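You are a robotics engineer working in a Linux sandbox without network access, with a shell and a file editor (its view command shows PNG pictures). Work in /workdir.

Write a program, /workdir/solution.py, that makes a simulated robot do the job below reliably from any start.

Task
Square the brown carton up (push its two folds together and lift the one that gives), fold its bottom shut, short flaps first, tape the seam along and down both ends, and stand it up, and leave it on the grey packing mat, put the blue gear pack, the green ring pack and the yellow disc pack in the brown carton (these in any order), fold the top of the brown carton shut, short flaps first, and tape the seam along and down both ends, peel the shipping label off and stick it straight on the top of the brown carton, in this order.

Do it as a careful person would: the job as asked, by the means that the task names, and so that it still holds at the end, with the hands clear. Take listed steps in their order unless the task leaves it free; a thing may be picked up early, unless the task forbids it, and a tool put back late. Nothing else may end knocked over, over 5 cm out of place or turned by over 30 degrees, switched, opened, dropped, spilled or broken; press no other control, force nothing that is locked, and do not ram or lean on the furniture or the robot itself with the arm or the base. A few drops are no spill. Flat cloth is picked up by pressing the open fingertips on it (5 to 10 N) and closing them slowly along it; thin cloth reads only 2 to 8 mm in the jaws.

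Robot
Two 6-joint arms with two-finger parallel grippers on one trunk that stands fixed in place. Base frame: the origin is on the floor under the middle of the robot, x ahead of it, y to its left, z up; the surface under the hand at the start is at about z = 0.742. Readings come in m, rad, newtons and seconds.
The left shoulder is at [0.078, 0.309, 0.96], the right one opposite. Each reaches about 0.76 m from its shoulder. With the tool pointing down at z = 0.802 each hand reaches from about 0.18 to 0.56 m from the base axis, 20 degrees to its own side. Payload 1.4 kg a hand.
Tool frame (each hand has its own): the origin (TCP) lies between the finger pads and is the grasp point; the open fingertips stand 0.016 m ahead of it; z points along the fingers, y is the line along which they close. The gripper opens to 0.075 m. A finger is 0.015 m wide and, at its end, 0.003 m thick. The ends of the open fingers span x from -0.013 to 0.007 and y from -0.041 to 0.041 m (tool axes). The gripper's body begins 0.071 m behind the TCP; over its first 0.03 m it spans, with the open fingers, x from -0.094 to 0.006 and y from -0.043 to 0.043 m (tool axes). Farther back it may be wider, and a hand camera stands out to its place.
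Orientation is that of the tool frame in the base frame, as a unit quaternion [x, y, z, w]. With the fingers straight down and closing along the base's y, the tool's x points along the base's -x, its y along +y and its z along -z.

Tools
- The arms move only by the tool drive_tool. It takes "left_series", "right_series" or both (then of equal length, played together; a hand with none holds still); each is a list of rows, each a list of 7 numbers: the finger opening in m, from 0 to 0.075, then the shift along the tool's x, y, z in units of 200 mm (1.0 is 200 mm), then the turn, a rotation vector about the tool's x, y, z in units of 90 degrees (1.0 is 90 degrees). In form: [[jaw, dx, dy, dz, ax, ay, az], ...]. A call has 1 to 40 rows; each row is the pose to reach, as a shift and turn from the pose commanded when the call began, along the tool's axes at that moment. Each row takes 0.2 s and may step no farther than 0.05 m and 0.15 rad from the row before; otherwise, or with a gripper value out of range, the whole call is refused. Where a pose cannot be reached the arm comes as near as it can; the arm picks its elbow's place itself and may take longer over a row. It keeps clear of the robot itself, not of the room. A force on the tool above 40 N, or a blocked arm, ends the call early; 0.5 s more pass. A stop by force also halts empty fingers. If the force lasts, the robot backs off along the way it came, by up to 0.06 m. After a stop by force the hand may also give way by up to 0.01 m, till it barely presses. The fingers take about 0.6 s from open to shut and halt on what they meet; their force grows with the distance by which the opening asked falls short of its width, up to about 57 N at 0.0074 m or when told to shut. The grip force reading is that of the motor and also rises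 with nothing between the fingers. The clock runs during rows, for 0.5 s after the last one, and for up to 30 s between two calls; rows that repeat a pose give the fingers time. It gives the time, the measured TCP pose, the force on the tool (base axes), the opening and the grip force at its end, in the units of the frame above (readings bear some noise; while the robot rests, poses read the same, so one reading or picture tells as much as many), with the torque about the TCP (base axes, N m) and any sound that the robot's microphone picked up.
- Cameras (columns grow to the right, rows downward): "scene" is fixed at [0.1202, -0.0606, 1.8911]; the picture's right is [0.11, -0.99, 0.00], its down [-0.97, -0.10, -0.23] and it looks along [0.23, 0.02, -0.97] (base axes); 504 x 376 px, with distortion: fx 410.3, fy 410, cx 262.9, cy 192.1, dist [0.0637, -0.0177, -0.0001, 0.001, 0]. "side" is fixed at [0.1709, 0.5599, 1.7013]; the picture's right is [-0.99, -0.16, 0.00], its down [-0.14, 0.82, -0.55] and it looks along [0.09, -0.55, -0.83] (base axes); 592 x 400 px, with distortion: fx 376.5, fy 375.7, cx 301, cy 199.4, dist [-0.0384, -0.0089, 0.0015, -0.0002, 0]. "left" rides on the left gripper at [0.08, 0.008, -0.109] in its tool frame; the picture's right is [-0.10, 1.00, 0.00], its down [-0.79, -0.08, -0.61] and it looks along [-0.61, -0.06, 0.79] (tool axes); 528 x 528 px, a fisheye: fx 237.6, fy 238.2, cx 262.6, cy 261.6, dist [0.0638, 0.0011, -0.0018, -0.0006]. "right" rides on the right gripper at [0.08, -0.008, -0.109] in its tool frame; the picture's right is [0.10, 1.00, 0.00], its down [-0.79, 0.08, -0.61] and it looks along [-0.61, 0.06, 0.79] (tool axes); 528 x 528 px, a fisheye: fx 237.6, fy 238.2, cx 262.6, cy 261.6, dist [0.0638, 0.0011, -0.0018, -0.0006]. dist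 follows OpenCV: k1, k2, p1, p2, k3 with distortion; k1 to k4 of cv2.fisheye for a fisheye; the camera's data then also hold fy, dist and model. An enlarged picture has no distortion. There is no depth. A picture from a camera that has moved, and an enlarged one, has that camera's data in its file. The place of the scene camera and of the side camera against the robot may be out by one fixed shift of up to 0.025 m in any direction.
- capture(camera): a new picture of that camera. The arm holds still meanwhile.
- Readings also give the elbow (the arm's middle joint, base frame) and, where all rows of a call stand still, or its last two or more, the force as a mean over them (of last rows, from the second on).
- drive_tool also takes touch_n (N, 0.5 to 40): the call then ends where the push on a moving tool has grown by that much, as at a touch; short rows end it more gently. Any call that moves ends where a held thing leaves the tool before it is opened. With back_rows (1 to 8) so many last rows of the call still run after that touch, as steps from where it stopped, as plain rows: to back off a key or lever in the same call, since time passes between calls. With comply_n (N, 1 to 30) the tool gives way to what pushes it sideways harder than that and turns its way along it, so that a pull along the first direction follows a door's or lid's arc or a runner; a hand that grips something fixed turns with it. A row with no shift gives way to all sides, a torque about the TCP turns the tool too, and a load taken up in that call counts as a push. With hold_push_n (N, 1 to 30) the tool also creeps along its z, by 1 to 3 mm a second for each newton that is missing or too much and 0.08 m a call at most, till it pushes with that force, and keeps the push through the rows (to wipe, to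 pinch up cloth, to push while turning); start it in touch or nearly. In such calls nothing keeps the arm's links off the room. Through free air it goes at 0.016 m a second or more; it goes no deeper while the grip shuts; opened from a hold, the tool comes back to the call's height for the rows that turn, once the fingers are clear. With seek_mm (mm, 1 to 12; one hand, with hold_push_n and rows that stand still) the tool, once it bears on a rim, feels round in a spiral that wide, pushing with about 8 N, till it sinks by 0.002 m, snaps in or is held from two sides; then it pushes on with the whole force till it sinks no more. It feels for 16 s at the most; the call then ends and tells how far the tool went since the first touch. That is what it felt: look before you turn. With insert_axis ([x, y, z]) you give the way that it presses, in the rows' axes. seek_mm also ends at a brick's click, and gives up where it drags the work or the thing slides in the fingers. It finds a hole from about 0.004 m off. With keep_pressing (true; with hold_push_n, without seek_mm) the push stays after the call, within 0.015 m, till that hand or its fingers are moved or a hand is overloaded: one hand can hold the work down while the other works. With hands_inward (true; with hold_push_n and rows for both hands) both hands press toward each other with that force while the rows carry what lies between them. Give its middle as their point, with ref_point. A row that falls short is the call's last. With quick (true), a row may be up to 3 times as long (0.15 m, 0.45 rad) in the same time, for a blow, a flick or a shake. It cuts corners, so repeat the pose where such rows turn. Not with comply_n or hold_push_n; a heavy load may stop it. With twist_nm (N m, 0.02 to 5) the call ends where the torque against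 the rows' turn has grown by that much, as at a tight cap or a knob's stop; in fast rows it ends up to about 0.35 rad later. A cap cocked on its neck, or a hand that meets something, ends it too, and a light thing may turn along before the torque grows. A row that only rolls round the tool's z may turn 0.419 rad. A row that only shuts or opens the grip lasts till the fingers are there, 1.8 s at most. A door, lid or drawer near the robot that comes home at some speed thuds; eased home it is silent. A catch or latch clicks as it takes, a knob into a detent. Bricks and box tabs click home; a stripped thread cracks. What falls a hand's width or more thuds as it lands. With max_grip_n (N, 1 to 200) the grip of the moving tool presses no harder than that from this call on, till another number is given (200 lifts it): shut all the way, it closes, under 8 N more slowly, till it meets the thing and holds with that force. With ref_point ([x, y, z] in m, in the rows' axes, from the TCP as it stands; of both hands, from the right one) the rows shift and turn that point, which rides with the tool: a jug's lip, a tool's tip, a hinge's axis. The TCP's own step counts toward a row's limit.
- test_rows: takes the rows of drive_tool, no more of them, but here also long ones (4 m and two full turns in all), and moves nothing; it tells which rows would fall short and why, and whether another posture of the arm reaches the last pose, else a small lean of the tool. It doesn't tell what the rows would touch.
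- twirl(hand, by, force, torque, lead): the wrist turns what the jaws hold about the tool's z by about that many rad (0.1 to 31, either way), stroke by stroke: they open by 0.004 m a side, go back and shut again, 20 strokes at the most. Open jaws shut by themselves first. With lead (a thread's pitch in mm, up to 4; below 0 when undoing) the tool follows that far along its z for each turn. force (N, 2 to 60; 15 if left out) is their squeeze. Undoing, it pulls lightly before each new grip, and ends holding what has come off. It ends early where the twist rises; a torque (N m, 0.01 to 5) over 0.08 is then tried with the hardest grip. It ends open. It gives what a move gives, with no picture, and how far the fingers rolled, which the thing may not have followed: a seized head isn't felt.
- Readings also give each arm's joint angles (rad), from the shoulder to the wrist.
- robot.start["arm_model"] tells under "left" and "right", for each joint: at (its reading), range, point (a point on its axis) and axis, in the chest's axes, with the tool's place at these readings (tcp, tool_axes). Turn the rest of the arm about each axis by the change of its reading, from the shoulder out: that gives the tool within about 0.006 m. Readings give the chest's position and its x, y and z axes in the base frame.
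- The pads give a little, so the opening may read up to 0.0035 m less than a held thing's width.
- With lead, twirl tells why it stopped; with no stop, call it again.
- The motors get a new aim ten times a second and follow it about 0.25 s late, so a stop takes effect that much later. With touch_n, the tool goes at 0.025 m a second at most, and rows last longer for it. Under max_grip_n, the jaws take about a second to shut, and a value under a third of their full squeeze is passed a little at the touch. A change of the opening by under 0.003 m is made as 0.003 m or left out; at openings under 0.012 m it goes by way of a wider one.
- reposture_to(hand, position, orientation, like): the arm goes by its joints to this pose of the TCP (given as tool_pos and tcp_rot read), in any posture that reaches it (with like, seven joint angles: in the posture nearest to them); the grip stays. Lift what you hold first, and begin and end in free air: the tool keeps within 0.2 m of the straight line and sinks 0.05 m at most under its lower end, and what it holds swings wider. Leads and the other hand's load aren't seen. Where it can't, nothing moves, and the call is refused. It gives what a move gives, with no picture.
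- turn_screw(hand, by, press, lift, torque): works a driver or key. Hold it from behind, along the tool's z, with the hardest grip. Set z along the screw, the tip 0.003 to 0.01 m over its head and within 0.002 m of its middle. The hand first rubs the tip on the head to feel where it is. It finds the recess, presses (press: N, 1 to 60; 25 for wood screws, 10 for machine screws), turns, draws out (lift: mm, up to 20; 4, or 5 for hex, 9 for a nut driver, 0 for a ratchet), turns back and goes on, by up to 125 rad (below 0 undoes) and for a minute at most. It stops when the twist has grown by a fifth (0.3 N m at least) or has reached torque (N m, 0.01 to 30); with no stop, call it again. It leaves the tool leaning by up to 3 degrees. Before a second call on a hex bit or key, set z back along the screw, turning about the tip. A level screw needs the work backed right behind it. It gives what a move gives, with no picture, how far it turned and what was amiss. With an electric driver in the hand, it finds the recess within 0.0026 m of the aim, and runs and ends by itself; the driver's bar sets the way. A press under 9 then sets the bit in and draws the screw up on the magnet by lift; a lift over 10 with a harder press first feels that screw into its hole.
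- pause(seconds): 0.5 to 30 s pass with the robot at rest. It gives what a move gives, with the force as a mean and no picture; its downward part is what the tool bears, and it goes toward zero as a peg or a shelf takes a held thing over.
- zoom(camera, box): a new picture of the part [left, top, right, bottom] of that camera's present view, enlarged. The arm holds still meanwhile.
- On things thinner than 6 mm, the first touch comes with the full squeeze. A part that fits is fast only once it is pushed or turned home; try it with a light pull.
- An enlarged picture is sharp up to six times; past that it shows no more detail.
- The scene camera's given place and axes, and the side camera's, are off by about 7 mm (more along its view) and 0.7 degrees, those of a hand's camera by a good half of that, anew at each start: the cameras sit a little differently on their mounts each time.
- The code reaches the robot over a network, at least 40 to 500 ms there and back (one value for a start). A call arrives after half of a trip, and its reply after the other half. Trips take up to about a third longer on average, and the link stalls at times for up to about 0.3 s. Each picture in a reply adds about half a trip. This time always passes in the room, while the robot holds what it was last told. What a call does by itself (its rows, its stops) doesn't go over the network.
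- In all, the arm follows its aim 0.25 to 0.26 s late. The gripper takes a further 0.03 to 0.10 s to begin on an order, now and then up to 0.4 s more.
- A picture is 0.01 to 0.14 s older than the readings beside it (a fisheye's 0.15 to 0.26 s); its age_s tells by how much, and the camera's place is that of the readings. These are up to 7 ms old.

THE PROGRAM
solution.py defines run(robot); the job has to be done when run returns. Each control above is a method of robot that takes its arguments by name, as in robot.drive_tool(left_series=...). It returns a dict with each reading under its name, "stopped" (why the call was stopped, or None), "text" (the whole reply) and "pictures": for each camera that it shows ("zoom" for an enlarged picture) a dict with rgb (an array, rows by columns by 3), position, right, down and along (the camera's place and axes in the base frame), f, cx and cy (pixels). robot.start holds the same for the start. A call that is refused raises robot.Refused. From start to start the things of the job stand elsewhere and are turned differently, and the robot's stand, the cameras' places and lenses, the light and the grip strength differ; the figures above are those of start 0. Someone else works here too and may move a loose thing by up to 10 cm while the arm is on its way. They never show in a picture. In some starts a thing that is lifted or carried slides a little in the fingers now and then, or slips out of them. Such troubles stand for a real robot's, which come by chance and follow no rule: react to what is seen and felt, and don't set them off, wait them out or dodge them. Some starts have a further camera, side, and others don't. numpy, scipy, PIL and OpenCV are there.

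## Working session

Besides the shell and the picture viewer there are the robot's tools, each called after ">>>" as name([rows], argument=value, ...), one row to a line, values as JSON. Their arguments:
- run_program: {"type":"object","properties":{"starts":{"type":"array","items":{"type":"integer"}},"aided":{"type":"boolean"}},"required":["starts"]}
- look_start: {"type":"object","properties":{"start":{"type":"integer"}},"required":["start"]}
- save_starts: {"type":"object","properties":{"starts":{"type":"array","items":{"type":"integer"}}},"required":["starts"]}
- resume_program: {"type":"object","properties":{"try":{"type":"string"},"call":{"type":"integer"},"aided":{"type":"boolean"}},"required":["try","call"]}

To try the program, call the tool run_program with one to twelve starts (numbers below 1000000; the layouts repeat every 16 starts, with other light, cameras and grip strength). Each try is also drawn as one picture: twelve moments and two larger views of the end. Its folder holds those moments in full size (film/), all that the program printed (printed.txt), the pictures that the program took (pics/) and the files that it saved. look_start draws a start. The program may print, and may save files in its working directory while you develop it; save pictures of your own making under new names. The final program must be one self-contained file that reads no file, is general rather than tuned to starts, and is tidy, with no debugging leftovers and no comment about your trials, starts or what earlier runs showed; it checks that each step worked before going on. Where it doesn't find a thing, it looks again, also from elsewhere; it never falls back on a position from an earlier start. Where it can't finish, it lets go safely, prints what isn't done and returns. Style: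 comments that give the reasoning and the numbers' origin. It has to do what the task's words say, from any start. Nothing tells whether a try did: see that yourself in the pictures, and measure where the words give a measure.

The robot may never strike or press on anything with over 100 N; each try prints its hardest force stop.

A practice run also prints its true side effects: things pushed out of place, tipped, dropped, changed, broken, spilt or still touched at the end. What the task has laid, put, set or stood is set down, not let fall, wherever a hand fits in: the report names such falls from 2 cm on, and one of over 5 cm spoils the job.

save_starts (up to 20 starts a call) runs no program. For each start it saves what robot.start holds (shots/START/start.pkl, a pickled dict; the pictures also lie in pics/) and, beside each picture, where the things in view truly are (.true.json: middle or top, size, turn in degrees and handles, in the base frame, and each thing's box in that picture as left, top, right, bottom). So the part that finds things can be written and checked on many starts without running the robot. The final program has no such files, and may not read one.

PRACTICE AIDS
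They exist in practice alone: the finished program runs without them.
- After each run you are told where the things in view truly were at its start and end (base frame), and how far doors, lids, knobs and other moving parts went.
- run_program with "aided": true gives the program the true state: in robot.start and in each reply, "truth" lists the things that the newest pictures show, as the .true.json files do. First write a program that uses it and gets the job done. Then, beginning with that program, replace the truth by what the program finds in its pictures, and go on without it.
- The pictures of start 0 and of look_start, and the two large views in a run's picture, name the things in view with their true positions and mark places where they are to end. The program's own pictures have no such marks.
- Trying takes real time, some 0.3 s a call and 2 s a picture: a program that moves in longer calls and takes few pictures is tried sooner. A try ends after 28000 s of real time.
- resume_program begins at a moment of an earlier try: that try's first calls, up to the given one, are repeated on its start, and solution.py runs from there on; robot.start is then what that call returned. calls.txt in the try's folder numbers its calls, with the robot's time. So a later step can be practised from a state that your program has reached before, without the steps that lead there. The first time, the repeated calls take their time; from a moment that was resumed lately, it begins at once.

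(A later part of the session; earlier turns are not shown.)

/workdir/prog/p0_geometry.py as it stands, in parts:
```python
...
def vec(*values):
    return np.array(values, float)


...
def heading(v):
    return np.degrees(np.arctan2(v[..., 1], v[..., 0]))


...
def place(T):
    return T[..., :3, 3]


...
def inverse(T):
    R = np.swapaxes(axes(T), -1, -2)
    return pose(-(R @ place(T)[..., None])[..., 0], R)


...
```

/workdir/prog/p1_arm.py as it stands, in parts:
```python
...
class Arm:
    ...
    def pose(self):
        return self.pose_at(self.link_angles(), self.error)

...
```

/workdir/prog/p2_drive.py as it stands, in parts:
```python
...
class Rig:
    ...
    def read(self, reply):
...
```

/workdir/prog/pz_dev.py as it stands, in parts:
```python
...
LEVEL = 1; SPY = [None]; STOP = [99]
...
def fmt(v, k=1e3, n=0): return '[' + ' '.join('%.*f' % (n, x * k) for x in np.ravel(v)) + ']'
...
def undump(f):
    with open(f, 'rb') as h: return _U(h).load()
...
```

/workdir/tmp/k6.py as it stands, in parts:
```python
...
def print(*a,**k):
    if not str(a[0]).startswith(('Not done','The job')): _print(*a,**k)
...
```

```bash
cd /workdir && cat > tmp/e8.py <<'E'
exec(open('/workdir/cal/replay.py').read()); LEVEL=3
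class S: fake=1
SPY[0]=S
job,T=undump('/workdir/runs/109_start88/state_27.pkl'); rig=job.rig; W=rig.mat@pose(-vec(*T['grey packing mat']['top']))
for t in rig.things: print(t.name,fmt(place(t.pose)),'%.0f'%heading(t.pose[:3,0]),t.share)
print(fmt(place(rig.mat)),heading(rig.mat[:3,0]),T.get('red tape gun'))
for f in sorted(glob.glob('/workdir/runs/10[79]_start*/state_*.pkl')):
    if int(f.split('_')[-1][:-4])<33:
        try: job,T=undump(f)
        except Exception as e: continue
        g=job.gun; E=inverse(job.rig.mat)@g.pose; print(f[14:25],fmt(place(E)),'%.0f %.2f'%(heading(E[:3,0]),g.share),end=' | ')
E
python3 tmp/e8.py; grep -n "def see_gun" -B32 -A22 prog/p7_tape.py
```

```text
carton [382 -185 822] -89 0.9792746113989638
gun [368 -505 768] -25 0.6285714285714286
feeder [541 129 776] -89 0.9250871080139372
green pack [275 88 756] 127 0.9968652037617555
blue pack [383 201 755] -114 0.9798994974874372
yellow pack [472 247 755] 169 0.8311688311688312
[382 -185 742] 0.747987979701294 {'name': 'red tape gun', 'centre': [0.369, -0.541, 0.769], 'size': [0.307, 0.125, 0.058], 'yaw': 10.0, 'tilt': 0, 'foot_top_z': [0.74, 0.798], 'handles': [[0.28, -0.574, 0.769]]}
107_start80 [-15 -342 27] 9 0.81 | 107_start81 [-16 -341 27] 9 0.80 | 107_start82 [-16 -342 26] 10 0.74 | 107_start84 [-14 -342 26] 10 0.74 | 107_start85 [-16 -340 27] 9 0.80 | 107_start87 [-15 -341 26] 10 0.88 | 107_start88 [-12 -349 26] 21 0.69 | 107_start89 [-16 -340 27] 10 0.77 | 107_start90 [-17 -340 28] 10 0.85 | 107_start92 [-16 -341 28] 11 0.80 | 107_start94 [-17 -340 28] 10 0.78 | 107_start95 [-13 -347 25] 10 0.79 | 109_start54 [-14 -344 27] 11 0.74 | 109_start62 [-17 -340 28] 10 0.79 | 109_start63 [-13 -346 25] 10 0.83 | 109_start82 [-14 -346 25] 10 0.82 | 109_start88 [-18 -320 26] -25 0.63 | 109_start90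 [-17 -340 28] 10 0.84 | 109_start94 [-17 -340 28] 10 0.77 | 109_start95 [-13 -347 25] 10 0.79 | 1-
2-
3-# ---------------------------------------------------------------------------------------------------------
4-# The tape gun. It is drawn from right to left, with the right hand pointing forward and its camera on the side
5-# of the roll. The wrist can't take the gun that way as it lies at first, so it is turned on the table before.
6-# ---------------------------------------------------------------------------------------------------------
7-HANDLE_WIDTH, HANDLE_DIAGONAL, HANDLE_OPENING, ROLLER_RADIUS = 0.022, 0.038, 0.06, 0.012
8-EDGE_SLOPES = -21.6, -7     # of the handle, when its end and the roll or the roller bear the gun
9-WORKING_GRIP = holding(vec(-0.045, HANDLE[1], -0.018), attitude(0, 10, 180))        # in the gun's frame
10-
11-
12-def can_take_gun(rig, gun):
13-    grip = gun.pose @ WORKING_GRIP
14-    free = rig.freedom(rig.right, np.array([grip, poised(grip)]), HANDLE_OPENING, but=["gun"], beside=FAR_AWAY)
15-    return free.min() > 0.4 and not rolled(gun)
16-
17-
18-def height_for(gun, R):
19-    """The heights at which the gun, with these axes, just touches the table."""
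20-    return TABLE_Z - (R @ carry(inverse(gun.pose), gun.corners()).T)[..., 2, :].min(-1)
21-
22-
23-def rolled(gun):
24-    """By how much the gun lies turned about its handle: 0, or 90 or 180 either way."""
25-    return 90 * round(math.atan2(*gun.pose[2, 1:3]) / (math.pi / 2))
26-
27-
28:def see_gun(rig, gun):
29-    """After a fall it may lie right, on its back, or on either edge."""
30-    if gun.share > 0 and not rolled(gun):
31-        return see(rig, gun, [rig.right], 0.015, 8)
32-    states = [gun, *(copy.copy(gun) for _ in range(3))]
33-    for state, R in zip(states, turn(Y, (0, 0, *EDGE_SLOPES)) @ turn(X, (0, 180, -90, 90))):
34-        state.rest = pose(Z * (height_for(state, R) - gun.rest_z), R)
35-        state.pose = flat_pose(*place(state.pose)[:2], heading(state.pose[:3, 0]), gun.rest_z) @ state.rest
36-    gun.share = 0
37-    see(rig, gun, [rig.right], 0.01, 6, others=states[1:], lost=True)
38-
39-
40-def carry_gun(rig, gun, options, tips=False):
41-    """Takes the gun by its handle from above, and sets it down elsewhere. Each of the options has a function that
42-    makes goals, tells the good ones and names a further tool pose that has to be free, and ranges of values for it.
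43-    If reach is short, the hand leans across the handle, which then turns to lie flat in the jaws."""
44-    arm, level = rig.right, pose(HANDLE * Y, turn(X, -rolled(gun)))
45-
46-    def plan(option):
47-        most_lean, (make_goals, ranges) = option
48-
49-        def make(along, depth, tilt, lean, way_round, *values):
50-            grips = level @ holding(np.c_[along, 0 * along, depth], attitude(0, tilt, 180 * (way_round > 0)))
```

```bash
cd /workdir && wc -l prog/*.py && cat prog/p9_job.py
```

```text
   143 prog/p0_geometry.py
   312 prog/p1_arm.py
   222 prog/p2_drive.py
   377 prog/p3_vision.py
   481 prog/p4_things.py
   249 prog/p5_carton.py
   224 prog/p6_flaps.py
   310 prog/p7_tape.py
   255 prog/p8_fill.py
   347 prog/p9_job.py
   181 prog/pz_dev.py
  3101 total


# ---------------------------------------------------------------------------------------------------------
# The job
# ---------------------------------------------------------------------------------------------------------
# A fit or a search that finds nothing to work with fails with one of the latter two.
TROUBLES = Mishap, ValueError, IndexError


def back_off(rig):
    """After a mishap: ends both hands' pushes at once, takes note of a load that has slipped out, and draws clear."""
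    for arm in rig.arms:
        if not arm.in_step:
            rig.regain_step(arm)
    with contextlib.suppress(Mishap):
        rig.move({arm: arm.pose for arm in rig.arms}, dict.fromkeys(rig.arms, 0 * Z), least=2, rest=3)
    for arm in rig.arms:
        if arm.held and arm.gap < 0.01:
            thing, arm.held, fell = arm.held, None, arm.pose @ arm.load
            thing.pose, thing.share = flat_pose(*place(fell)[:2], heading(fell[:3, 0]), thing.rest_z), 0
            rig.things.append(thing)
        with contextlib.suppress(Mishap):
            if not arm.held and arm.gap > 0.001:
                rig.set_jaw(arm, np.clip(arm.gap, 0.025, OPEN))
            if np.delete(arm.body(), np.s_[HAND_SPHERES:ARM_SPHERES], 0)[:, 2].min() < 1:
                away = hovering(arm.aim @ pose(-0.02 * Z * (not arm.held)), 0.02)
                way = [T for T in (away, hovering(away, 0.04)) if arm.joints(T)[1] > 0.05]
                # Where the hand can't go straight up, the shoulder alone lifts it.
                rig.move({arm: way or arm.tool(arm.joints(arm.aim)[0] + (0, -0.12, 0, 0, 0, 0))}, step=0.012)
    for arm in rig.arms:
        if not arm.held:
            with contextlib.suppress(Mishap):
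                rig.park(arm)


class Job:
    """Each step looks, and tells that its goal is reached or else acts once."""

    def __init__(self, robot):
        self.rig = Rig(robot)
        self.carton, self.gun, self.feeder = Carton(), new_gun(), new_feeder()
        self.packs = [new_pack(colour) for colour in ("green", "blue", "yellow")]
        self.packed = {}        # the poses of the packs that are in the carton, in the frame of its foot
        self.views, self.flat_place, self.gun_home, self.gun_stand = [], None, None, None
        self.doubt = None       # about the carton, since it was last seen
        self.fussy = False      # about the carton's place: so it is after a mishap, till the carton has been moved
        self.count = 0          # of the steps that are done
        self.tries = 0          # of an act that the present step doesn't repeat without end

    def steps(self):
        """What is to be done, how, and in how many rounds at most."""
        def closing(end):
            return [(f"fold the {flap} {end} flap", functools.partial(self.fold, flap), 9)
                    for flap in ("left", "right", "back", "front")] + [(f"tape the {end}", self.tape, 16)]

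        return [("find the things", self.survey, 6), ("make room", self.make_room, 8),
                ("slide the flat carton into reach", self.slide, 9), ("square the carton up", self.square, 8),
                ("stand it on its top", self.stand, 5), *closing("bottom"),
                ("lay the gun aside", self.lay_gun_aside, 6), ("stand the carton up", self.turn_over, 9),
                *((f"put the {pack.name} in", functools.partial(self.stow, pack), 16) for pack in self.packs),
                *closing("top"), ("stick the label on", self.label, 5), ("leave the carton on the mat", self.leave, 2),
                ("put the gun back", self.return_gun, 10)]

    def look(self):
        if self.doubt is not None:
            see_carton(self.rig, self.carton, **self.doubt)
        self.doubt = None
        for pack, at in self.packed.items():
            pack.pose = self.carton.foot @ at

    def room(self, space, ample):
        """The gap between a box and the feeder with its label, as far as it matters."""
        part, local = self.feeder.edges[:2]
        points = carry(self.feeder.pose, place(self.feeder.local[part]) + local)
        return min(box_gaps(np.c_[points, 0 * part], space).min(), ample)

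    def goal(self, posture):
        """Where the carton is to stand: on the mat, where both hands reach it and the leaflet, the gun and the label leave
        room. Bottom up it may stand partly beside the mat."""
        x, y, _ = place(self.rig.mat)
        if posture == "bottom up":
            x, y = max(0.44, x - 0.14), min(-0.165, y + 0.14)
        else:
            x, y = np.clip(0.44, x - 0.075, x + 0.075), np.clip(-0.165, y - 0.09, y + 0.09)
        return max(flat_pose(x, y - np.arange(8) * 0.01, -85.5, MAT_Z), key=lambda foot: 0.15 * foot[1, 3] + self.room(
            (foot, vec(LENGTH / 2 + THICK, WIDTH / 2 + THICK, 0.18)), 0.025))

    def squaring_room(self, foot):
        """When the flat carton is squared up, its left wall leans out by 45 degrees."""
        wall = foot @ pose(-X * (WIDTH + LENGTH) / 2, turn(Y, -45))
        return self.room((wall @ pose((0.05, 0, WIDTH / 2)), vec(0.05, LONG_CREASE + FLAP, WIDTH / 2)), 0.009)

    def flat_goal(self):
        """The pose for squaring up that leaves the label most room, of those at which both hands have enough."""
        x, y, _ = place(self.rig.mat)
        x, y = np.clip(0.49, x - 0.06, x + 0.06), np.clip(-0.12, y + 0.06, y + 0.09)
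        changes = np.array(list(itertools.product((0, -0.012), -0.012 * np.arange(7), (0, 5))))
        feet = flat_pose(*(changes + (x, y, -108)).T, MAT_Z) @ pose(X * WIDTH / 2)
        feet = shifted(feet, -np.outer(np.maximum(toward_leaflet(self.rig, self.carton, feet), 0), X))
        merits = [self.squaring_room(foot) - 0.15 * norm(change * (1, 1, 0.003)) for foot, change in zip(feet, changes)]

        def tried(foot):
            carton = self.carton.posed(shear=2)
            carton.lay(*place(foot)[:2], heading(foot[:3, 0]), False)
            plan_squaring(self.rig, carton, 0.45)
            return foot

        return first_of(tried, [*feet[np.argsort(merits)[::-1]], feet[0]])

    def off(self, goal, shift, yaw):
        return (np.abs(place(goal) - place(self.carton.foot))[:2] > shift).any() or abs(
            wrap(self.carton.yaw - heading(goal[:3, 0]))) > yaw

    def overhang(self):
        """How far the carton's walls stand out over the mat's edge."""
        return (np.abs(carry(inverse(self.rig.mat), self.carton.corners()[:32])) - MAT_HALF)[:, :2].max()

    def survey(self):
        rig, things = self.rig, [self.carton, self.gun, self.feeder, *self.packs]
        if not self.views:
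            self.views = get_bearings(rig)
        missing = [thing for thing in things if thing.share < 0.42 and find_anywhere(thing, self.views, rig.mat) < 0.42]
        note('   found', *(t.name + ' %.2f' % t.share for t in things))  #dev
        if missing:
            for arm in rig.arms:
                around = carry(rig.mat, MAT_POINTS[::4] - 0.25 * MIRROR[arm.name] * Y)
                self.views.append(look_from(rig, arm, around, (0.3, 0.55), avoid=self.views))
            return False
        face_flat_right(self.carton, nearest_views(self.views, place(self.carton.pose), 6))
        report(rig, self.carton, [], (self.carton.pose, 0))  #dev
        rig.things, self.views, self.gun_home = things, [], self.gun.pose
        del rig.boxes["unseen"]
        return True

    def see_pack(self, pack):
        first_of(lambda arm: see(self.rig, pack, [arm], 0.015, 8), self.rig.arms[::1 if pack.pose[1, 3] > 0.13 else -1])

    def make_room(self):
        """Moves a pack that the standing carton would come too near to, for its own sake or for the hand's."""
        rig, ends = self.rig, [self.goal(posture) for posture in ("bottom up", "upright")]
        space = blend(*ends, 0.5), vec(LENGTH / 2 + 0.005, WIDTH / 2 + 0.005 + norm(place(ends[0]) - place(ends[1])) / 2, 0.18)
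        for pack in self.packs:
            gap = box_gaps(carry_spheres(pack.pose, pack.spheres), space).min()
            rig.boxes["carton's space"] = space
            hindered = gap < 0.025 or gap < 0.06 and upright_grips(rig, pack, alike(pack, np.arange(4) / 4)).max() < 0.5
            spots, handy = free_spots(rig, pack) if hindered else (None, None)
            del rig.boxes["carton's space"]
            if hindered:
                self.see_pack(pack)
                return bring_pack(rig, pack, handy if len(handy) else spots)
        return True

    def slide(self):
        self.look()
        goal = self.flat_place = self.flat_goal() if self.flat_place is None else self.flat_place
        roomy = self.squaring_room(self.carton.foot) > self.squaring_room(goal) - 0.009
        if self.tries == 2 or roomy and not self.off(goal, *((0.008, 3) if self.fussy else ((0.015, 0.02), 6))):
            self.tries = 0
            return True
        self.tries += not self.off(goal, (0.015, 0.02), 6)      # a slide comes out within some 6 mm
        self.doubt = dict(shift=0.02, yaw=8, shear=0.5)
        slide_flat(self.rig, self.carton, goal)

    def square(self):
        self.look()
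        shear = self.carton.angle("shear")
        if shear > 75:
            return True
        if shear < 15 and self.fussy and not self.slide():
            return False
        self.doubt = dict(shear=10, others=[self.carton.sheared(angle) for angle in (shear, 30, 55)])
        square_up(self.rig, self.carton)

    def stand(self):
        self.look()
        if self.carton.standing:
            return True
        self.doubt = dict(shift=0.015, others=[copy.copy(self.carton)])
        stand_up(self.rig, self.carton, self.goal("bottom up"))

    def in_place(self):
        """Draws the carton back by a long flap if the work has shifted it, unless tape holds that flap down."""
        self.look()
        carton, upright = self.carton, self.carton.form[5] > 45
        goal = self.goal("upright" if upright else "bottom up")
        astray = self.off(goal, *((0.01, 3) if self.fussy else (0.025, 8))) or upright and self.overhang() > 0.015
        if astray and carton.angle("front") < 60:
            self.doubt, self.fussy = dict(shift=0.015), False
            drag_carton(self.rig, carton, goal, sum(pack.mass for pack in self.packed))
        return self.doubt is None

    def fold(self, flap):
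        self.look()
        # The packs keep a short flap from going down as far as in the empty carton.
        if self.carton.angle(flap) > (36 if flap in ("front", "back") else 72 if self.packed else 85):
            return True
        if self.in_place():
            self.doubt = dict(shift=0.015, yaw=6, scan=[flap])
            if flap in ("front", "back"):
                fold_long_flap(self.rig, self.carton, flap)
            elif flap == "left" and not self.packed and abs(self.carton.angle("shear") - 90) > 2.5 and not self.tries:
                self.tries = 1
                true_up(self.rig, self.carton)
            else:
                self.tries = 0
                fold_short_flap(self.rig, self.carton, flap, not self.packed)

    def tape(self):
        rig, gun = self.rig, self.gun
        self.look()
        if self.tries and (tape_lies(rig, self.carton) or self.tries == 3 and self.carton.angle("front") > 75):
            return True
        for flap in ("back", "front"):      # the fingers that hold the flaps shut have to land outside their edges
            if self.carton.angle(flap) < 33:
                return self.fold(flap)
        if not self.in_place():
            return False
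        rig.park(rig.left)
        see_gun(rig, gun)
        if not can_take_gun(rig, gun):
            return move_gun(rig, gun, self.gun_home, False)
        self.gun_stand = gun.pose if self.gun_stand is None else self.gun_stand
        pick_up(rig, rig.right, gun, gun.pose @ WORKING_GRIP, HANDLE_OPENING, HANDLE_WIDTH)
        rig.right.source = self.gun_stand, HANDLE_OPENING
        taping = Taping(rig, self.carton, not self.packed)
        self.doubt = dict(shift=0.015, yaw=6, scan=["front", "back"])
        taping.begin()
        taping.finish()
        self.tries += 1
        taping.part()

    def lay_gun_aside(self):
        """The gun has been put back by now. If it slipped on the way, it may lie where the carton is to swing."""
        rig, gun = self.rig, self.gun
        if gun.share == 0:
            see_gun(rig, gun)
        if box_gaps(carry_spheres(gun.pose, gun.spheres), (self.carton.foot, vec(0.17, 0.2, 0.2))).min() > 0:
            return True
        move_gun(rig, gun, self.gun_home, False)

    def return_gun(self):
        see_gun(self.rig, self.gun)
        miss = twist_between(self.gun.pose, self.gun_home)
        if norm(miss[:2]) < 0.02 and norm(miss[3:]) < math.radians(12):
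            return True
        move_gun(self.rig, self.gun, self.gun_home, True)

    def turn_over(self):
        self.look()
        carton = self.carton
        if carton.standing and carton.form[5] > 45:
            return True
        self.doubt = dict(shift=0.015, yaw=6, others=carton.tumbled())
        if carton.pose[0, 2] < -0.6:        # its open end faces the robot
            stand_up(self.rig, carton, self.goal("upright"))
        else:
            roll_over(self.rig, carton, self.goal("bottom up"))

    def fetch(self, pack):
        """Brings a pack to where the right hand can take it upright. If there's no room, the nearest other one gives way."""
        spots = free_spots(self.rig, pack)[1]
        if not len(spots):
            pack = min((other for other in self.packs if other is not pack and other not in self.packed),
                       key=lambda other: norm(place(other.pose) - ARM_BASE["right"]))
            self.see_pack(pack)
            spots = free_spots(self.rig, pack)[0]
            spots = spots[norm(place(spots) - place(pack.pose)) > 0.12]
        bring_pack(self.rig, pack, spots)

    def stow(self, pack):
        rig, carton, (first, second, _) = self.rig, self.carton, self.packs
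        if not self.in_place():
            return False
        if pack.share == 0 and inside(carton, pack) is not None:    # it has slipped out over the carton
            look_inside(rig, carton, pack)
            if pack.share < 0.3:
                self.see_pack(pack)
        at = inside(carton, pack)
        if at is not None:
            self.packed[pack] = inverse(carton.foot) @ pack.pose
            if pack is not first or abs(at[1]) > WIDTH / 2 - pack.halves[0, 1] - 0.007:
                return True
            del self.packed[pack]
            push_aside(rig, carton, pack, np.sign(at[1]))
        else:
            self.see_pack(pack)
            likes = alike(pack, np.arange(4) / 4)
            free = upright_grips(rig, pack, likes)
            if free.max() < 0.4:
                return self.fetch(pack)
            rig.park(rig.left)
            take_pack(rig, rig.right, pack, likes[free.argmax()], pack_grip(pack))
            across = 0.008 if pack is first else -0.008 * np.sign(inside(carton, first)[1])
            lower_pack(rig, carton, across, FLOOR + 2 * second.halves[0, 2] * (pack not in (first, second)))
        look_inside(rig, carton, pack)

    def label(self):
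        rig = self.rig
        self.look()
        if label_shows(rig, self.carton):
            return True
        self.feeder.screens = self.carton.boxes()
        see(rig, self.feeder, [rig.left])
        labelling = first_of(lambda option: Labelling(rig, self.feeder, self.carton, *option),
                             list(itertools.product((0.6, 0.1), rig.arms)))
        labelling.peel()
        mark(self, 'peeled')  #dev
        self.doubt = {}
        labelling.stick()
        labelling.smooth()

    def leave(self):
        self.look()
        return self.overhang() < 0.04

    def empty_hands(self):
        for arm in self.rig.arms:
            if arm.held:
                put_back(self.rig, arm)

    def achieve(self, what, step, rounds):
        for _ in range(rounds):
            try:
                self.empty_hands()
                if step():
                    return True
            except TROUBLES as trouble:
                print(f"Trouble with the step '{what}': {trouble}.")
                if not isinstance(trouble, Mishap): print('END', __import__('traceback').format_exc()[-500:])  #dev
                self.fussy = True
                back_off(self.rig)
        return False

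    def work(self):
        steps = self.steps()
        while self.count < len(steps) and self.achieve(*steps[self.count]):
            self.count, self.tries, self.fussy = self.count + 1, 0, False
            mark(self, steps[self.count - 1][0])  #dev
            if self.count == STOP[0]: return  #dev
        undone = [what for what, _, _ in steps[self.count:]]
        if not self.achieve("draw the hands clear", lambda: [self.rig.park(arm) for arm in self.rig.arms], 3):
            undone.append("draw the hands clear")
        print("Not done: " + "; ".join(undone) if undone else "The job is done.")


def run(robot):
    Job(robot).work()
```

```bash
cd /workdir && grep -n "class Labelling" prog/p8_fill.py && sed -n '/^class Labelling/,$p' prog/p8_fill.py
```

```text
171:class Labelling:
class Labelling:
    """The plan to pinch the label where it sticks out of the feeder, peel it off and lay it on the carton. It clings
    to the lower finger, so the other hand's fingertip holds it down while that finger draws back."""

    def __init__(self, rig, feeder, carton, enough, arm):
        self.rig, self.arm, self.helper, self.feeder, self.carton = rig, arm, rig.other(arm), feeder, carton
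        label = feeder.pose @ pose(LABEL_PLACE)

        def make(along, azimuth, tilt, side, across, way_round):
            pinches, roll = np.outer(along, X) - 0.012 * Y, 90 * np.sign(side)
            peel = label @ holding(pinches, attitude(90 + azimuth, tilt, roll))
            spots = carton.pose @ flat_pose(0, np.sign(across) * 0.036, np.sign(way_round) * 90, LONG_CREASE + THICK / 2)
            # The label curls a little toward the fingers, so these land 0.005 m nearer to its middle.
            lay = spots @ holding(pinches + vec(0, 0.005, 0.003), attitude(90 + azimuth, 55, roll))
            return np.stack([peel @ pose(-0.04 * Z), peel, shifted(peel, 0.03 * Z - 0.01 * label[:3, 1]),
                             shifted(peel, 0.08 * Z - 0.03 * label[:3, 1]), hovering(lay, 0.04), lay], 1), spots

        self.way, self.spot = rig.plan(
            arm, "peel the label", make, [(-0.02, 0, 0.02), (-75, 0, 75), (45, 60, 80), (-1, 1), (-1, 1), (-1, 1)],
            {0: {}, 1: {"touched": feeder.boxes()[:1], "but": ["feeder"]}, 3: {}, 4: {},
             5: {"gap": 0, "touched": carton.boxes(), "but": ["carton"], "tip": 0.05}}, enough, gap=0.02, beside=FAR_AWAY)

    def peel(self):
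        rig, arm = self.rig, self.arm
        arm.point = TIP
        rig.park(self.helper)
        rig.travel(arm, self.way[0], 0.02)
        way = confirm(rig, arm, self.feeder) @ self.way[:4]
        rig.settle(arm, way[1], step=0.01)
        rig.set_jaw(arm, 0, max_grip_n=200)
        note('   label gap', arm.gap)  #dev
        rig.move({arm: way[2]}, step=0.005)
        rig.move({arm: way[3]}, step=0.01)

    def plan_presses(self, spots, beside):
        def make(azimuth, tilt, roll):
            R = attitude(azimuth, tilt, roll)
            way = holding(carry(self.spot, spots), R[:, None], leading(R, -Z)[:, None])
            return np.concatenate([hovering(way[:, :1], 0.02), way], 1), leading(R, -Z)

        return self.rig.plan(self.helper, "press the label", make, [(-180, 180), (0, 25, 45), (-180, 180)],
                             dict.fromkeys((0, 1, len(spots)), {}), gap=0, but=["carton"], touched=self.carton.boxes(),
                             beside=beside)

    def stick(self):
        rig, arm, helper = self.rig, self.arm, self.helper
        rig.travel(arm, self.way[4])
        moved = confirm(rig, arm, self.carton)
        lay, self.spot = moved @ self.way[5], moved @ self.spot
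        spheres, ahead = arm.spheres(arm.joints(lay)[0], 0.012), unit(lay[:3, 2] * (1, 1, 0))
        press, helper.point = self.plan_presses([carry(inverse(self.spot), carry(lay, TIP) + 0.021 * ahead) * (1, 1, 0)],
                                                spheres[norm(spheres[:, :3] - place(lay)) > 0.03])
        rig.settle(arm, hovering(lay, 0.012), step=0.01)
        rig.move({arm: hovering(lay, 0.004)}, step=0.003, rest=1)
        rig.move({arm: lay}, {arm: -2 * Z}, step=0.003, rest=2)
        rig.travel(helper, press[0], 0)
        rig.move({helper: press[1]}, step=0.005)
        rig.move({helper: press[1]}, {helper: -8 * Z}, least=3, rest=1)
        watch(rig, arm, helper)  #dev
        rig.move({arm: hovering(lay, 0.002)}, {arm: 0 * Z}, rest=1)
        rig.set_jaw(arm, 0.012)
        rig.shift(arm, 0.003 * Z - 0.036 * ahead, step=0.003, rest=1)
        rig.shift(arm, 0.03 * Z - 0.03 * ahead, step=0.01)
        rig.move({helper: press[0]}, {helper: 0 * Z}, least=2)
        rig.park(arm)

    def smooth(self):
        """Dabs the label down, from its middle to its corners."""
        rig, helper = self.rig, self.helper
        spots = [(x, y, 0) for x in (0, -0.026, 0.026) for y in (-0.013, 0.013)]
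        presses, helper.point = self.plan_presses(spots, self.arm.body())
        rig.travel(helper, presses[0], 0)
        for T in presses[1:]:
            rig.move({helper: [hovering(T, 0.012), T, T, T, hovering(T, 0.012)]},
                     {helper: np.outer((0, 0, -8, -8, 0), Z)}, step=0.008, least=2)


def label_shows(rig, carton):
    """Whether half a label's area or more of the carton's top shows white."""
    cell = 0.004
    top = carry(carton.pose, np.mgrid[-0.1:0.1:cell, -0.068:0.07:cell, 0:1].reshape(3, -1).T + Z * (LONG_CREASE + THICK / 2))
    view = look_from(rig, rig.right, top[::20], (0.18, 0.3), (60, 90))
    area = (view.shows(top, "white") > 0).sum() * cell ** 2
    note('   white area %.2f' % (area / (4 * LABEL_HALF[0] * LABEL_HALF[1]))); report(rig, carton, [view], (carton.pose, 0))  #dev
    return area > 0.5 * 4 * LABEL_HALF[0] * LABEL_HALF[1]
```

```bash
cd /workdir && cat prog/p2_drive.py && cat tmp/s17.py && cat tmp/k6.py
```

```text
# ---------------------------------------------------------------------------------------------------------
# Driving the arms
# ---------------------------------------------------------------------------------------------------------
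FAR_AWAY = np.array([[9.0, 0, 0, 0]])       # stands for the other arm where that will have made room


def only(good, ways):
    """Puts the ways that aren't good out of reach, so that no plan takes them."""
    return shifted(ways, ~good[:, None, None] * Z * 9)


class Rig:
    """Both arms and the room round them."""

    def __init__(self, robot):
        self.robot = robot
        self.left, self.right = self.arms = Arm("left"), Arm("right")
        self.heard, self.mat, self.rng = [], None, np.random.default_rng(0)
        self.things = []                        # those that rest on the table and have been found
        # The robot's own crossbar and mast, measured in pictures; the rest is added as it is seen.
        self.boxes = {"crossbar": (pose((0.025, 0, 0.828)), vec(0.14, 0.43, 0.034)),
                      "mast": (pose((-0.06, 0, 1.2)), vec(0.045, 0.045, 0.4)),
                      "table": (pose((0.7, 0, MAT_Z - 0.1)), vec(0.6, 1.2, 0.1))}
        self.read(robot.start)
        self.lose_step(self.arms)

    def other(self, arm):
        return self.right if arm is self.left else self.left

    def read(self, reply):
        for arm in self.arms:
            if arm.name + "_tool_pos" in reply:
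                arm.reading = pose(reply[arm.name + "_tool_pos"],
                                   Rotation.from_quat(reply[arm.name + "_tcp_rot"]).as_matrix())
                arm.q = solve(arm.name, arm.reading)[0]     # finer than the rounded joint readings
                arm.gap, arm.force = reply[arm.name + "_finger_gap"], vec(*reply[arm.name + "_ft_force"])
        self.heard += [line for line in reply.get("text", "").splitlines() if line.startswith("heard")]
        return reply

    def hears(self, sound):
        return any(sound in line for line in self.heard)

    def lose_step(self, arms):
        """After a stop the robot commands about the pose where the hand stands."""
        for arm in arms:
            arm.push, arm.lean, arm.in_step = np.zeros(3), np.zeros(6), False
            arm.command, arm.aim = arm.reading, arm.pose

    def regain_step(self, arm):
        """Rows are relative to the last command; naming a pose outright makes that known exactly again."""
        T = arm.reading
        try:
            self.read(self.robot.reposture_to(hand=arm.name, position=place(T).tolist(),
                                              orientation=Rotation.from_matrix(axes(T)).as_quat().tolist()))
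        except self.robot.Refused:
            return
        arm.command, arm.aim, arm.in_step = T, arm.pose, True

    def move(self, ways, pushes=None, step=0.03, rest=0, least=1, **options):
        """Leads each arm of `ways` through its true poses, with equally many for both. `pushes` are the forces
        that the tools exert there (or, given once, at the end). A row covers `step` at most, each stretch has
        `least` rows or more, and `rest` more rows stand still at the end."""
        ways = {arm: list(np.reshape(way, (-1, 4, 4))) for arm, way in ways.items()}
        count = max(map(len, ways.values()))
        forces, commands = {}, {arm: [] for arm in ways}
        for arm in ways:
            push = np.asarray((pushes or {}).get(arm, arm.push), float)
            forces[arm] = push if push.ndim == 2 else np.linspace(arm.push, push, count + 1)[1:]
        for i in range(count):
            twists = [twist_between(arm.aim, way[i]) for arm, way in ways.items()]
            rows = max(least, *(math.ceil(max(norm(t[:3]) / step, norm(t[3:]) / 0.12) - 1e-6) for t in twists))
            for arm, way in ways.items():
                before = arm.joints(arm.aim)[0]
                for share in np.arange(1, rows + 1) / rows:
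                    q = arm.joints(blend(arm.aim, way[i], share))[0]
                    commands[arm].append(arm.command_for(q, arm.push + (forces[arm][i] - arm.push) * share, before))
                    before = q
                arm.aim, arm.push = way[i], forces[arm][i]
        self.send(commands, rest, options)

    def send(self, commands, rest, options):
        """Cuts the commands into rows that the robot takes (0.05 m, 0.15 rad, 40 a call) and plays them."""
        rows = {arm: [arm.command] for arm in commands}
        for poses in zip(*commands.values()):
            twists = [twist_between(rows[arm][-1], T) for arm, T in zip(commands, poses)]
            count = max(1, *(math.ceil(max(norm(t[:3]) / 0.048, norm(t[3:]) / 0.145)) for t in twists))
            for arm, twist in zip(commands, twists):
                rows[arm] += [nudged(rows[arm][-1], twist * k / count) for k in range(1, count + 1)]
        rows = {arm: poses[1:] + poses[-1:] * rest for arm, poses in rows.items()}
        for first in range(0, max(map(len, rows.values())), 40):
            series = {}
            for arm, poses in rows.items():
                steps = inverse(arm.command) @ np.array(poses[first:first + 40])
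                series[arm.name + "_series"] = np.c_[np.full(len(steps), arm.jaw), place(steps) / 0.2,
                                                     to_rotvec(axes(steps)) / (math.pi / 2)].tolist()
                arm.command = poses[first:first + 40][-1]
            try:
                reply = self.read(self.robot.drive_tool(**series, **options))
            except self.robot.Refused as refusal:
                self.lose_step(rows)
                raise Mishap(f"a move was refused ({refusal})")
            self.check_stop(reply, rows)

    def check_stop(self, reply, arms):
        """A row that falls short by little does no harm: the next free move makes the command known again."""
        if reply["stopped"]:
            for arm in arms:
                if "blocked" in reply["stopped"] and norm(arm.push) > 8:
                    arm.most_turn = max(0.9 * arm.most_turn, 0.19)
            self.lose_step(self.arms)
            raise Mishap(f"a move was cut short ({reply['stopped']})")
        if "out of reach" in reply["text"]:
            short = np.array(re.findall(r"short by ([\d.]+) m and ([\d.]+) rad", reply["text"]), float)
            if not len(short) or (short > (0.025, 0.1)).any():
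                self.lose_step(arms)
                raise Mishap("a pose was out of reach")
            for arm in arms:
                arm.in_step &= f"{arm.name} hand out of reach" not in reply["text"]

    def shift(self, arm, by, push=None, **options):
        self.move({arm: shifted(arm.aim, by)}, None if push is None else {arm: push}, **options)

    def set_jaw(self, arm, opening, **options):
        arm.jaw = opening
        self.move({arm: arm.aim}, rest=3, **options)

    def obstacles(self, but=()):
        """The boxes to keep clear of, without those of the things and fixtures named in `but`."""
        return ([box for name, box in self.boxes.items() if name not in but]
                + [box for thing in self.things if thing.name not in but for box in thing.boxes()])

    def freedom(self, arm, tools, gap=None, touched=(), but=(), beside=None, tip=0.02):
        """How well the arm can take each of a stack of tool poses: 1 is amply, under 0 not at all. Ample are
        0.2 rad from a joint's limit, 0.04 m from the other arm (which may be given as the spheres `beside`), and
        0.02 m from the room, less toward the fingertips. Their last `tip` and the load may touch the table
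        and the boxes `touched`."""
        q, room = arm.joints(tools)
        free, able = room / 0.2, room > 0
        spheres = arm.spheres(q[able], gap)
        behind = ((carry(tools[able], TIP)[:, None] - spheres[..., :3]) * tools[able][:, None, :3, 2]).sum(-1)
        behind[:, HAND_SPHERES:] = 1
        ample = np.clip(0.2 * behind, 0.005, 0.02)
        shares = [box_gaps(spheres, box) / ample for box in self.obstacles([*but, "table"])]
        behind[:, ARM_SPHERES:] = -1
        shares += [np.where(behind < tip, 1, box_gaps(spheres, box) / ample)
                   for box in [*touched, self.boxes["table"]]]
        apart = sphere_gap(spheres, self.other(arm).body() if beside is None else beside)
        free[able] = np.min([free[able], np.min(shares, (0, 2)), (apart - 0.01) / 0.03, own_gap(spheres) / 0.015], 0)
        return np.minimum(free, 1)

    def plan(self, arm, what, make, ranges, checks, enough=0.1, **scene):
        """Searches for a good way to do something. `make` turns columns of values from the `ranges` (least, best,
        most; without a best one, all are as good) into a stack of ways, each a few tool poses, and further stacks.
        `checks` names the poses to check, with those arguments of `freedom` in which they differ from `scene`.
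        Gives the best way and what belongs to it, if its freedom is `enough`."""
        low, best, high = np.transpose([r if len(r) == 3 else (r[0], np.mean(r), r[1]) for r in ranges])
        wished = np.array([len(r) == 3 for r in ranges])
        shares = self.rng.uniform(-1, 1, (600, len(best))) * np.linspace(0, 1, 600)[:, None] ** (0.4 * wished)

        def merit():
            return np.where(free > 0, np.sqrt(np.abs(free)), 2 * free) - (shares ** 2 * wished).sum(1) / 8

        for spread in (0.3, 0.25, 0.2, 0.15, 0.1, 0.1, 0.05):
            values = best + shares * np.where(shares < 0, best - low, high - best)
            made = make(*values.T)
            ways = made[0][:, list(checks)]
            q, room = arm.joints(ways)
            steps = twist_between(ways[:, :-1], ways[:, 1:])
            jumps = np.abs(np.diff(q, axis=1)).max(-1) - 6 * norm(steps[..., :3]) - 1.5 * norm(steps[..., 3:])
            free = np.minimum(np.minimum(room.min(1), 0.5 - jumps.max(1, initial=0)) / 0.2, 1)
            # Reach is quick to check and bounds the merit, so only promising ways are checked against the room.
            checked = np.zeros(len(ways), bool)
            while checked.sum() < 240 and not checked[np.argsort(-merit())[:8]].all():
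                some = np.argsort(np.where(checked, np.inf, -merit()))[:40]
                checked[some] = True
                for k, special in enumerate(checks.values()):
                    free[some] = np.minimum(free[some], self.freedom(arm, ways[some, k], **{**scene, **special}))
            top = np.argsort(np.where(checked, -merit(), np.inf))[:8]
            if free[top[0]] > (0.9 if spread > 0.2 else 0.5) and merit()[top[0]] > 0.75 - (0.3 - spread) * 4:
                break
            more = shares[self.rng.choice(top, 200)] + self.rng.normal(0, spread, (200, len(best)))
            shares = np.vstack([shares[top], np.clip(more, -1, 1)])
        explain(self, arm, what, ways[top[0]], free[top[0]], values[top[0]], checks, scene)  #dev
        if free[top[0]] < enough:
            raise Mishap(f"the {arm.name} hand has no room to {what}")
        return [column[top[0]] for column in made]

    def park(self, arm, jaw=None):
        """Out to its own side, clear of the other arm's work."""
        s = MIRROR[arm.name]
        self.travel(arm, pose((0.27, -s * 0.47, 1.03), attitude(-s * 30, 15)), jaw)

    def travel(self, arm, goal, jaw=None, but=(), margin=0.02):
        """Takes the hand to a pose by a free way. `but` names what it need not keep clear of."""
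        if not arm.in_step:
            self.regain_step(arm)
        q, room = arm.joints(goal)
        if room < 0:
            raise Mishap(f"the {arm.name} hand can't reach a pose")
        arm.idle, other = False, self.other(arm)
        if other.idle and sphere_gap(arm.spheres(np.linspace(arm.joints(arm.aim)[0], q, 8)), other.body()).min() < 0.03:
            self.park(other)
        jaw = arm.jaw if jaw is None else jaw
        arm.jaw = max(arm.jaw, jaw)     # planned with the wider of the two openings
        paths = [plan_path(arm, q, self.obstacles(but), other.body(), margin, seed) for seed in range(6 if arm.held else 1)]
        ways = [arm.tool(np.vstack([np.linspace(a, b, int(np.abs(b - a).max() / 0.1) + 2)[1:] for a, b in zip(path, path[1:])]))
                for path in paths]
        if arm.held:        # a load is carried by the way on which it stays lowest
            ways.sort(key=lambda way: (carry(way @ arm.load, arm.held.spheres[:, :3])[..., 2].max(1) - TABLE_Z).sum())
        arm.jaw = jaw
        self.move({arm: ways[0]}, {arm: np.zeros(3)}, step=0.04, rest=1)

    def settle(self, arm, T, tolerance=0.001, **options):
        """Goes to a pose in free air and works off what the joints' friction leaves over."""
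        self.move({arm: T}, rest=1, **options)
        for _ in range(3):
            miss = carry(T, arm.point) - arm.where()
            if np.abs(miss).max() < tolerance:
                break
            self.shift(arm, 0.7 * miss, rest=1)


exec(open('/workdir/cal/fake.py').read()); LEVEL=0
import re
src=open('/workdir/prog/p8_fill.py').read(); exec(src[src.index('class Labelling'):src.index('def label_shows')].replace('(-75, 0, 75)','(-30, 0, 30)').replace('gap=0.02,','gap=0.025,'))
for l in map(int,sys.argv[1:]):
    rig=fake_rig(l); job=Job(rig.robot); job.rig=rig; job.carton,job.gun,job.feeder=rig.things[:3]; rig.things=rig.things[:3]; c=job.carton; c.form[:]=90; g=job.goal('upright'); o=[]
    for dy in (0,.025,.05,.075):
        c.lay(g[0,3],g[1,3]-dy,-85.5,True); FREE.clear()
        for arm in rig.arms: Labelling(rig,job.feeder,c,-99,arm)
        o.append(fmt([f for f,_ in FREE],1,2))
    print(l,fmt(place(g)[:2]),*o,flush=True)
# whole job from a given step on the fake: k6.py LEVEL first last layouts
exec(open('/workdir/cal/fake.py').read()); LEVEL=int(sys.argv[1]); first,last=int(sys.argv[2]),int(sys.argv[3])
def mark(job,name): 
    if LEVEL>=0: o.append('%d:'%job.count+fmt([f for f,n in FREE],1,2)); FREE.clear()
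_ach=Job.achieve
def achieve(self,what,step,rounds):
    for _ in range(rounds):
        try:
            self.empty_hands()
            if step(): return True
        except Mishap as e: o.append(str(e)); return False
Job.achieve=achieve
_print=print
def print(*a,**k):
    if not str(a[0]).startswith(('Not done','The job')): _print(*a,**k)
for l in (map(int,sys.argv[4:]) if sys.argv[4:] else range(16)):
    t0=time.time(); FREE.clear(); o=[]; rig=fake_rig(l); job=Job(rig.robot); job.rig=rig; job.carton,job.gun,job.feeder,b,g,y=rig.things; job.packs=[g,b,y]; job.gun_home=job.gun.pose; c=job.carton
    def put(g): c.lay(*place(g)[:2],heading(g[:3,0]),True)
    job.count=1; job.achieve('room',job.make_room,6); mark(job,'')
    if first>4: c.form[0]=87; put(job.goal('bottom up'))
    if first>8: c.form[1:5]=41,102,41,102
    if first>9: c.form[1:5]=90,102,90,102
    if first>11: c.form[5:]=c.form[1:5]; c.form[1:5]=0; put(job.goal('upright'))
    if first>14:
        for p,at in zip(job.packs,((0,.048,.027),(0,-.008,.027),(0,-.008,.056))): p.pose=c.foot@pose(at); job.packed[p]=pose(at)
    if first>18: c.form[1:5]=41,90,41,90
    if first>19: c.form[1:5]=90
    job.count=first; STOP[0]=last+1; job.work()
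    print(l,fmt(place(c.pose)),*o,'%.0fs'%(time.time()-t0),flush=True)
```

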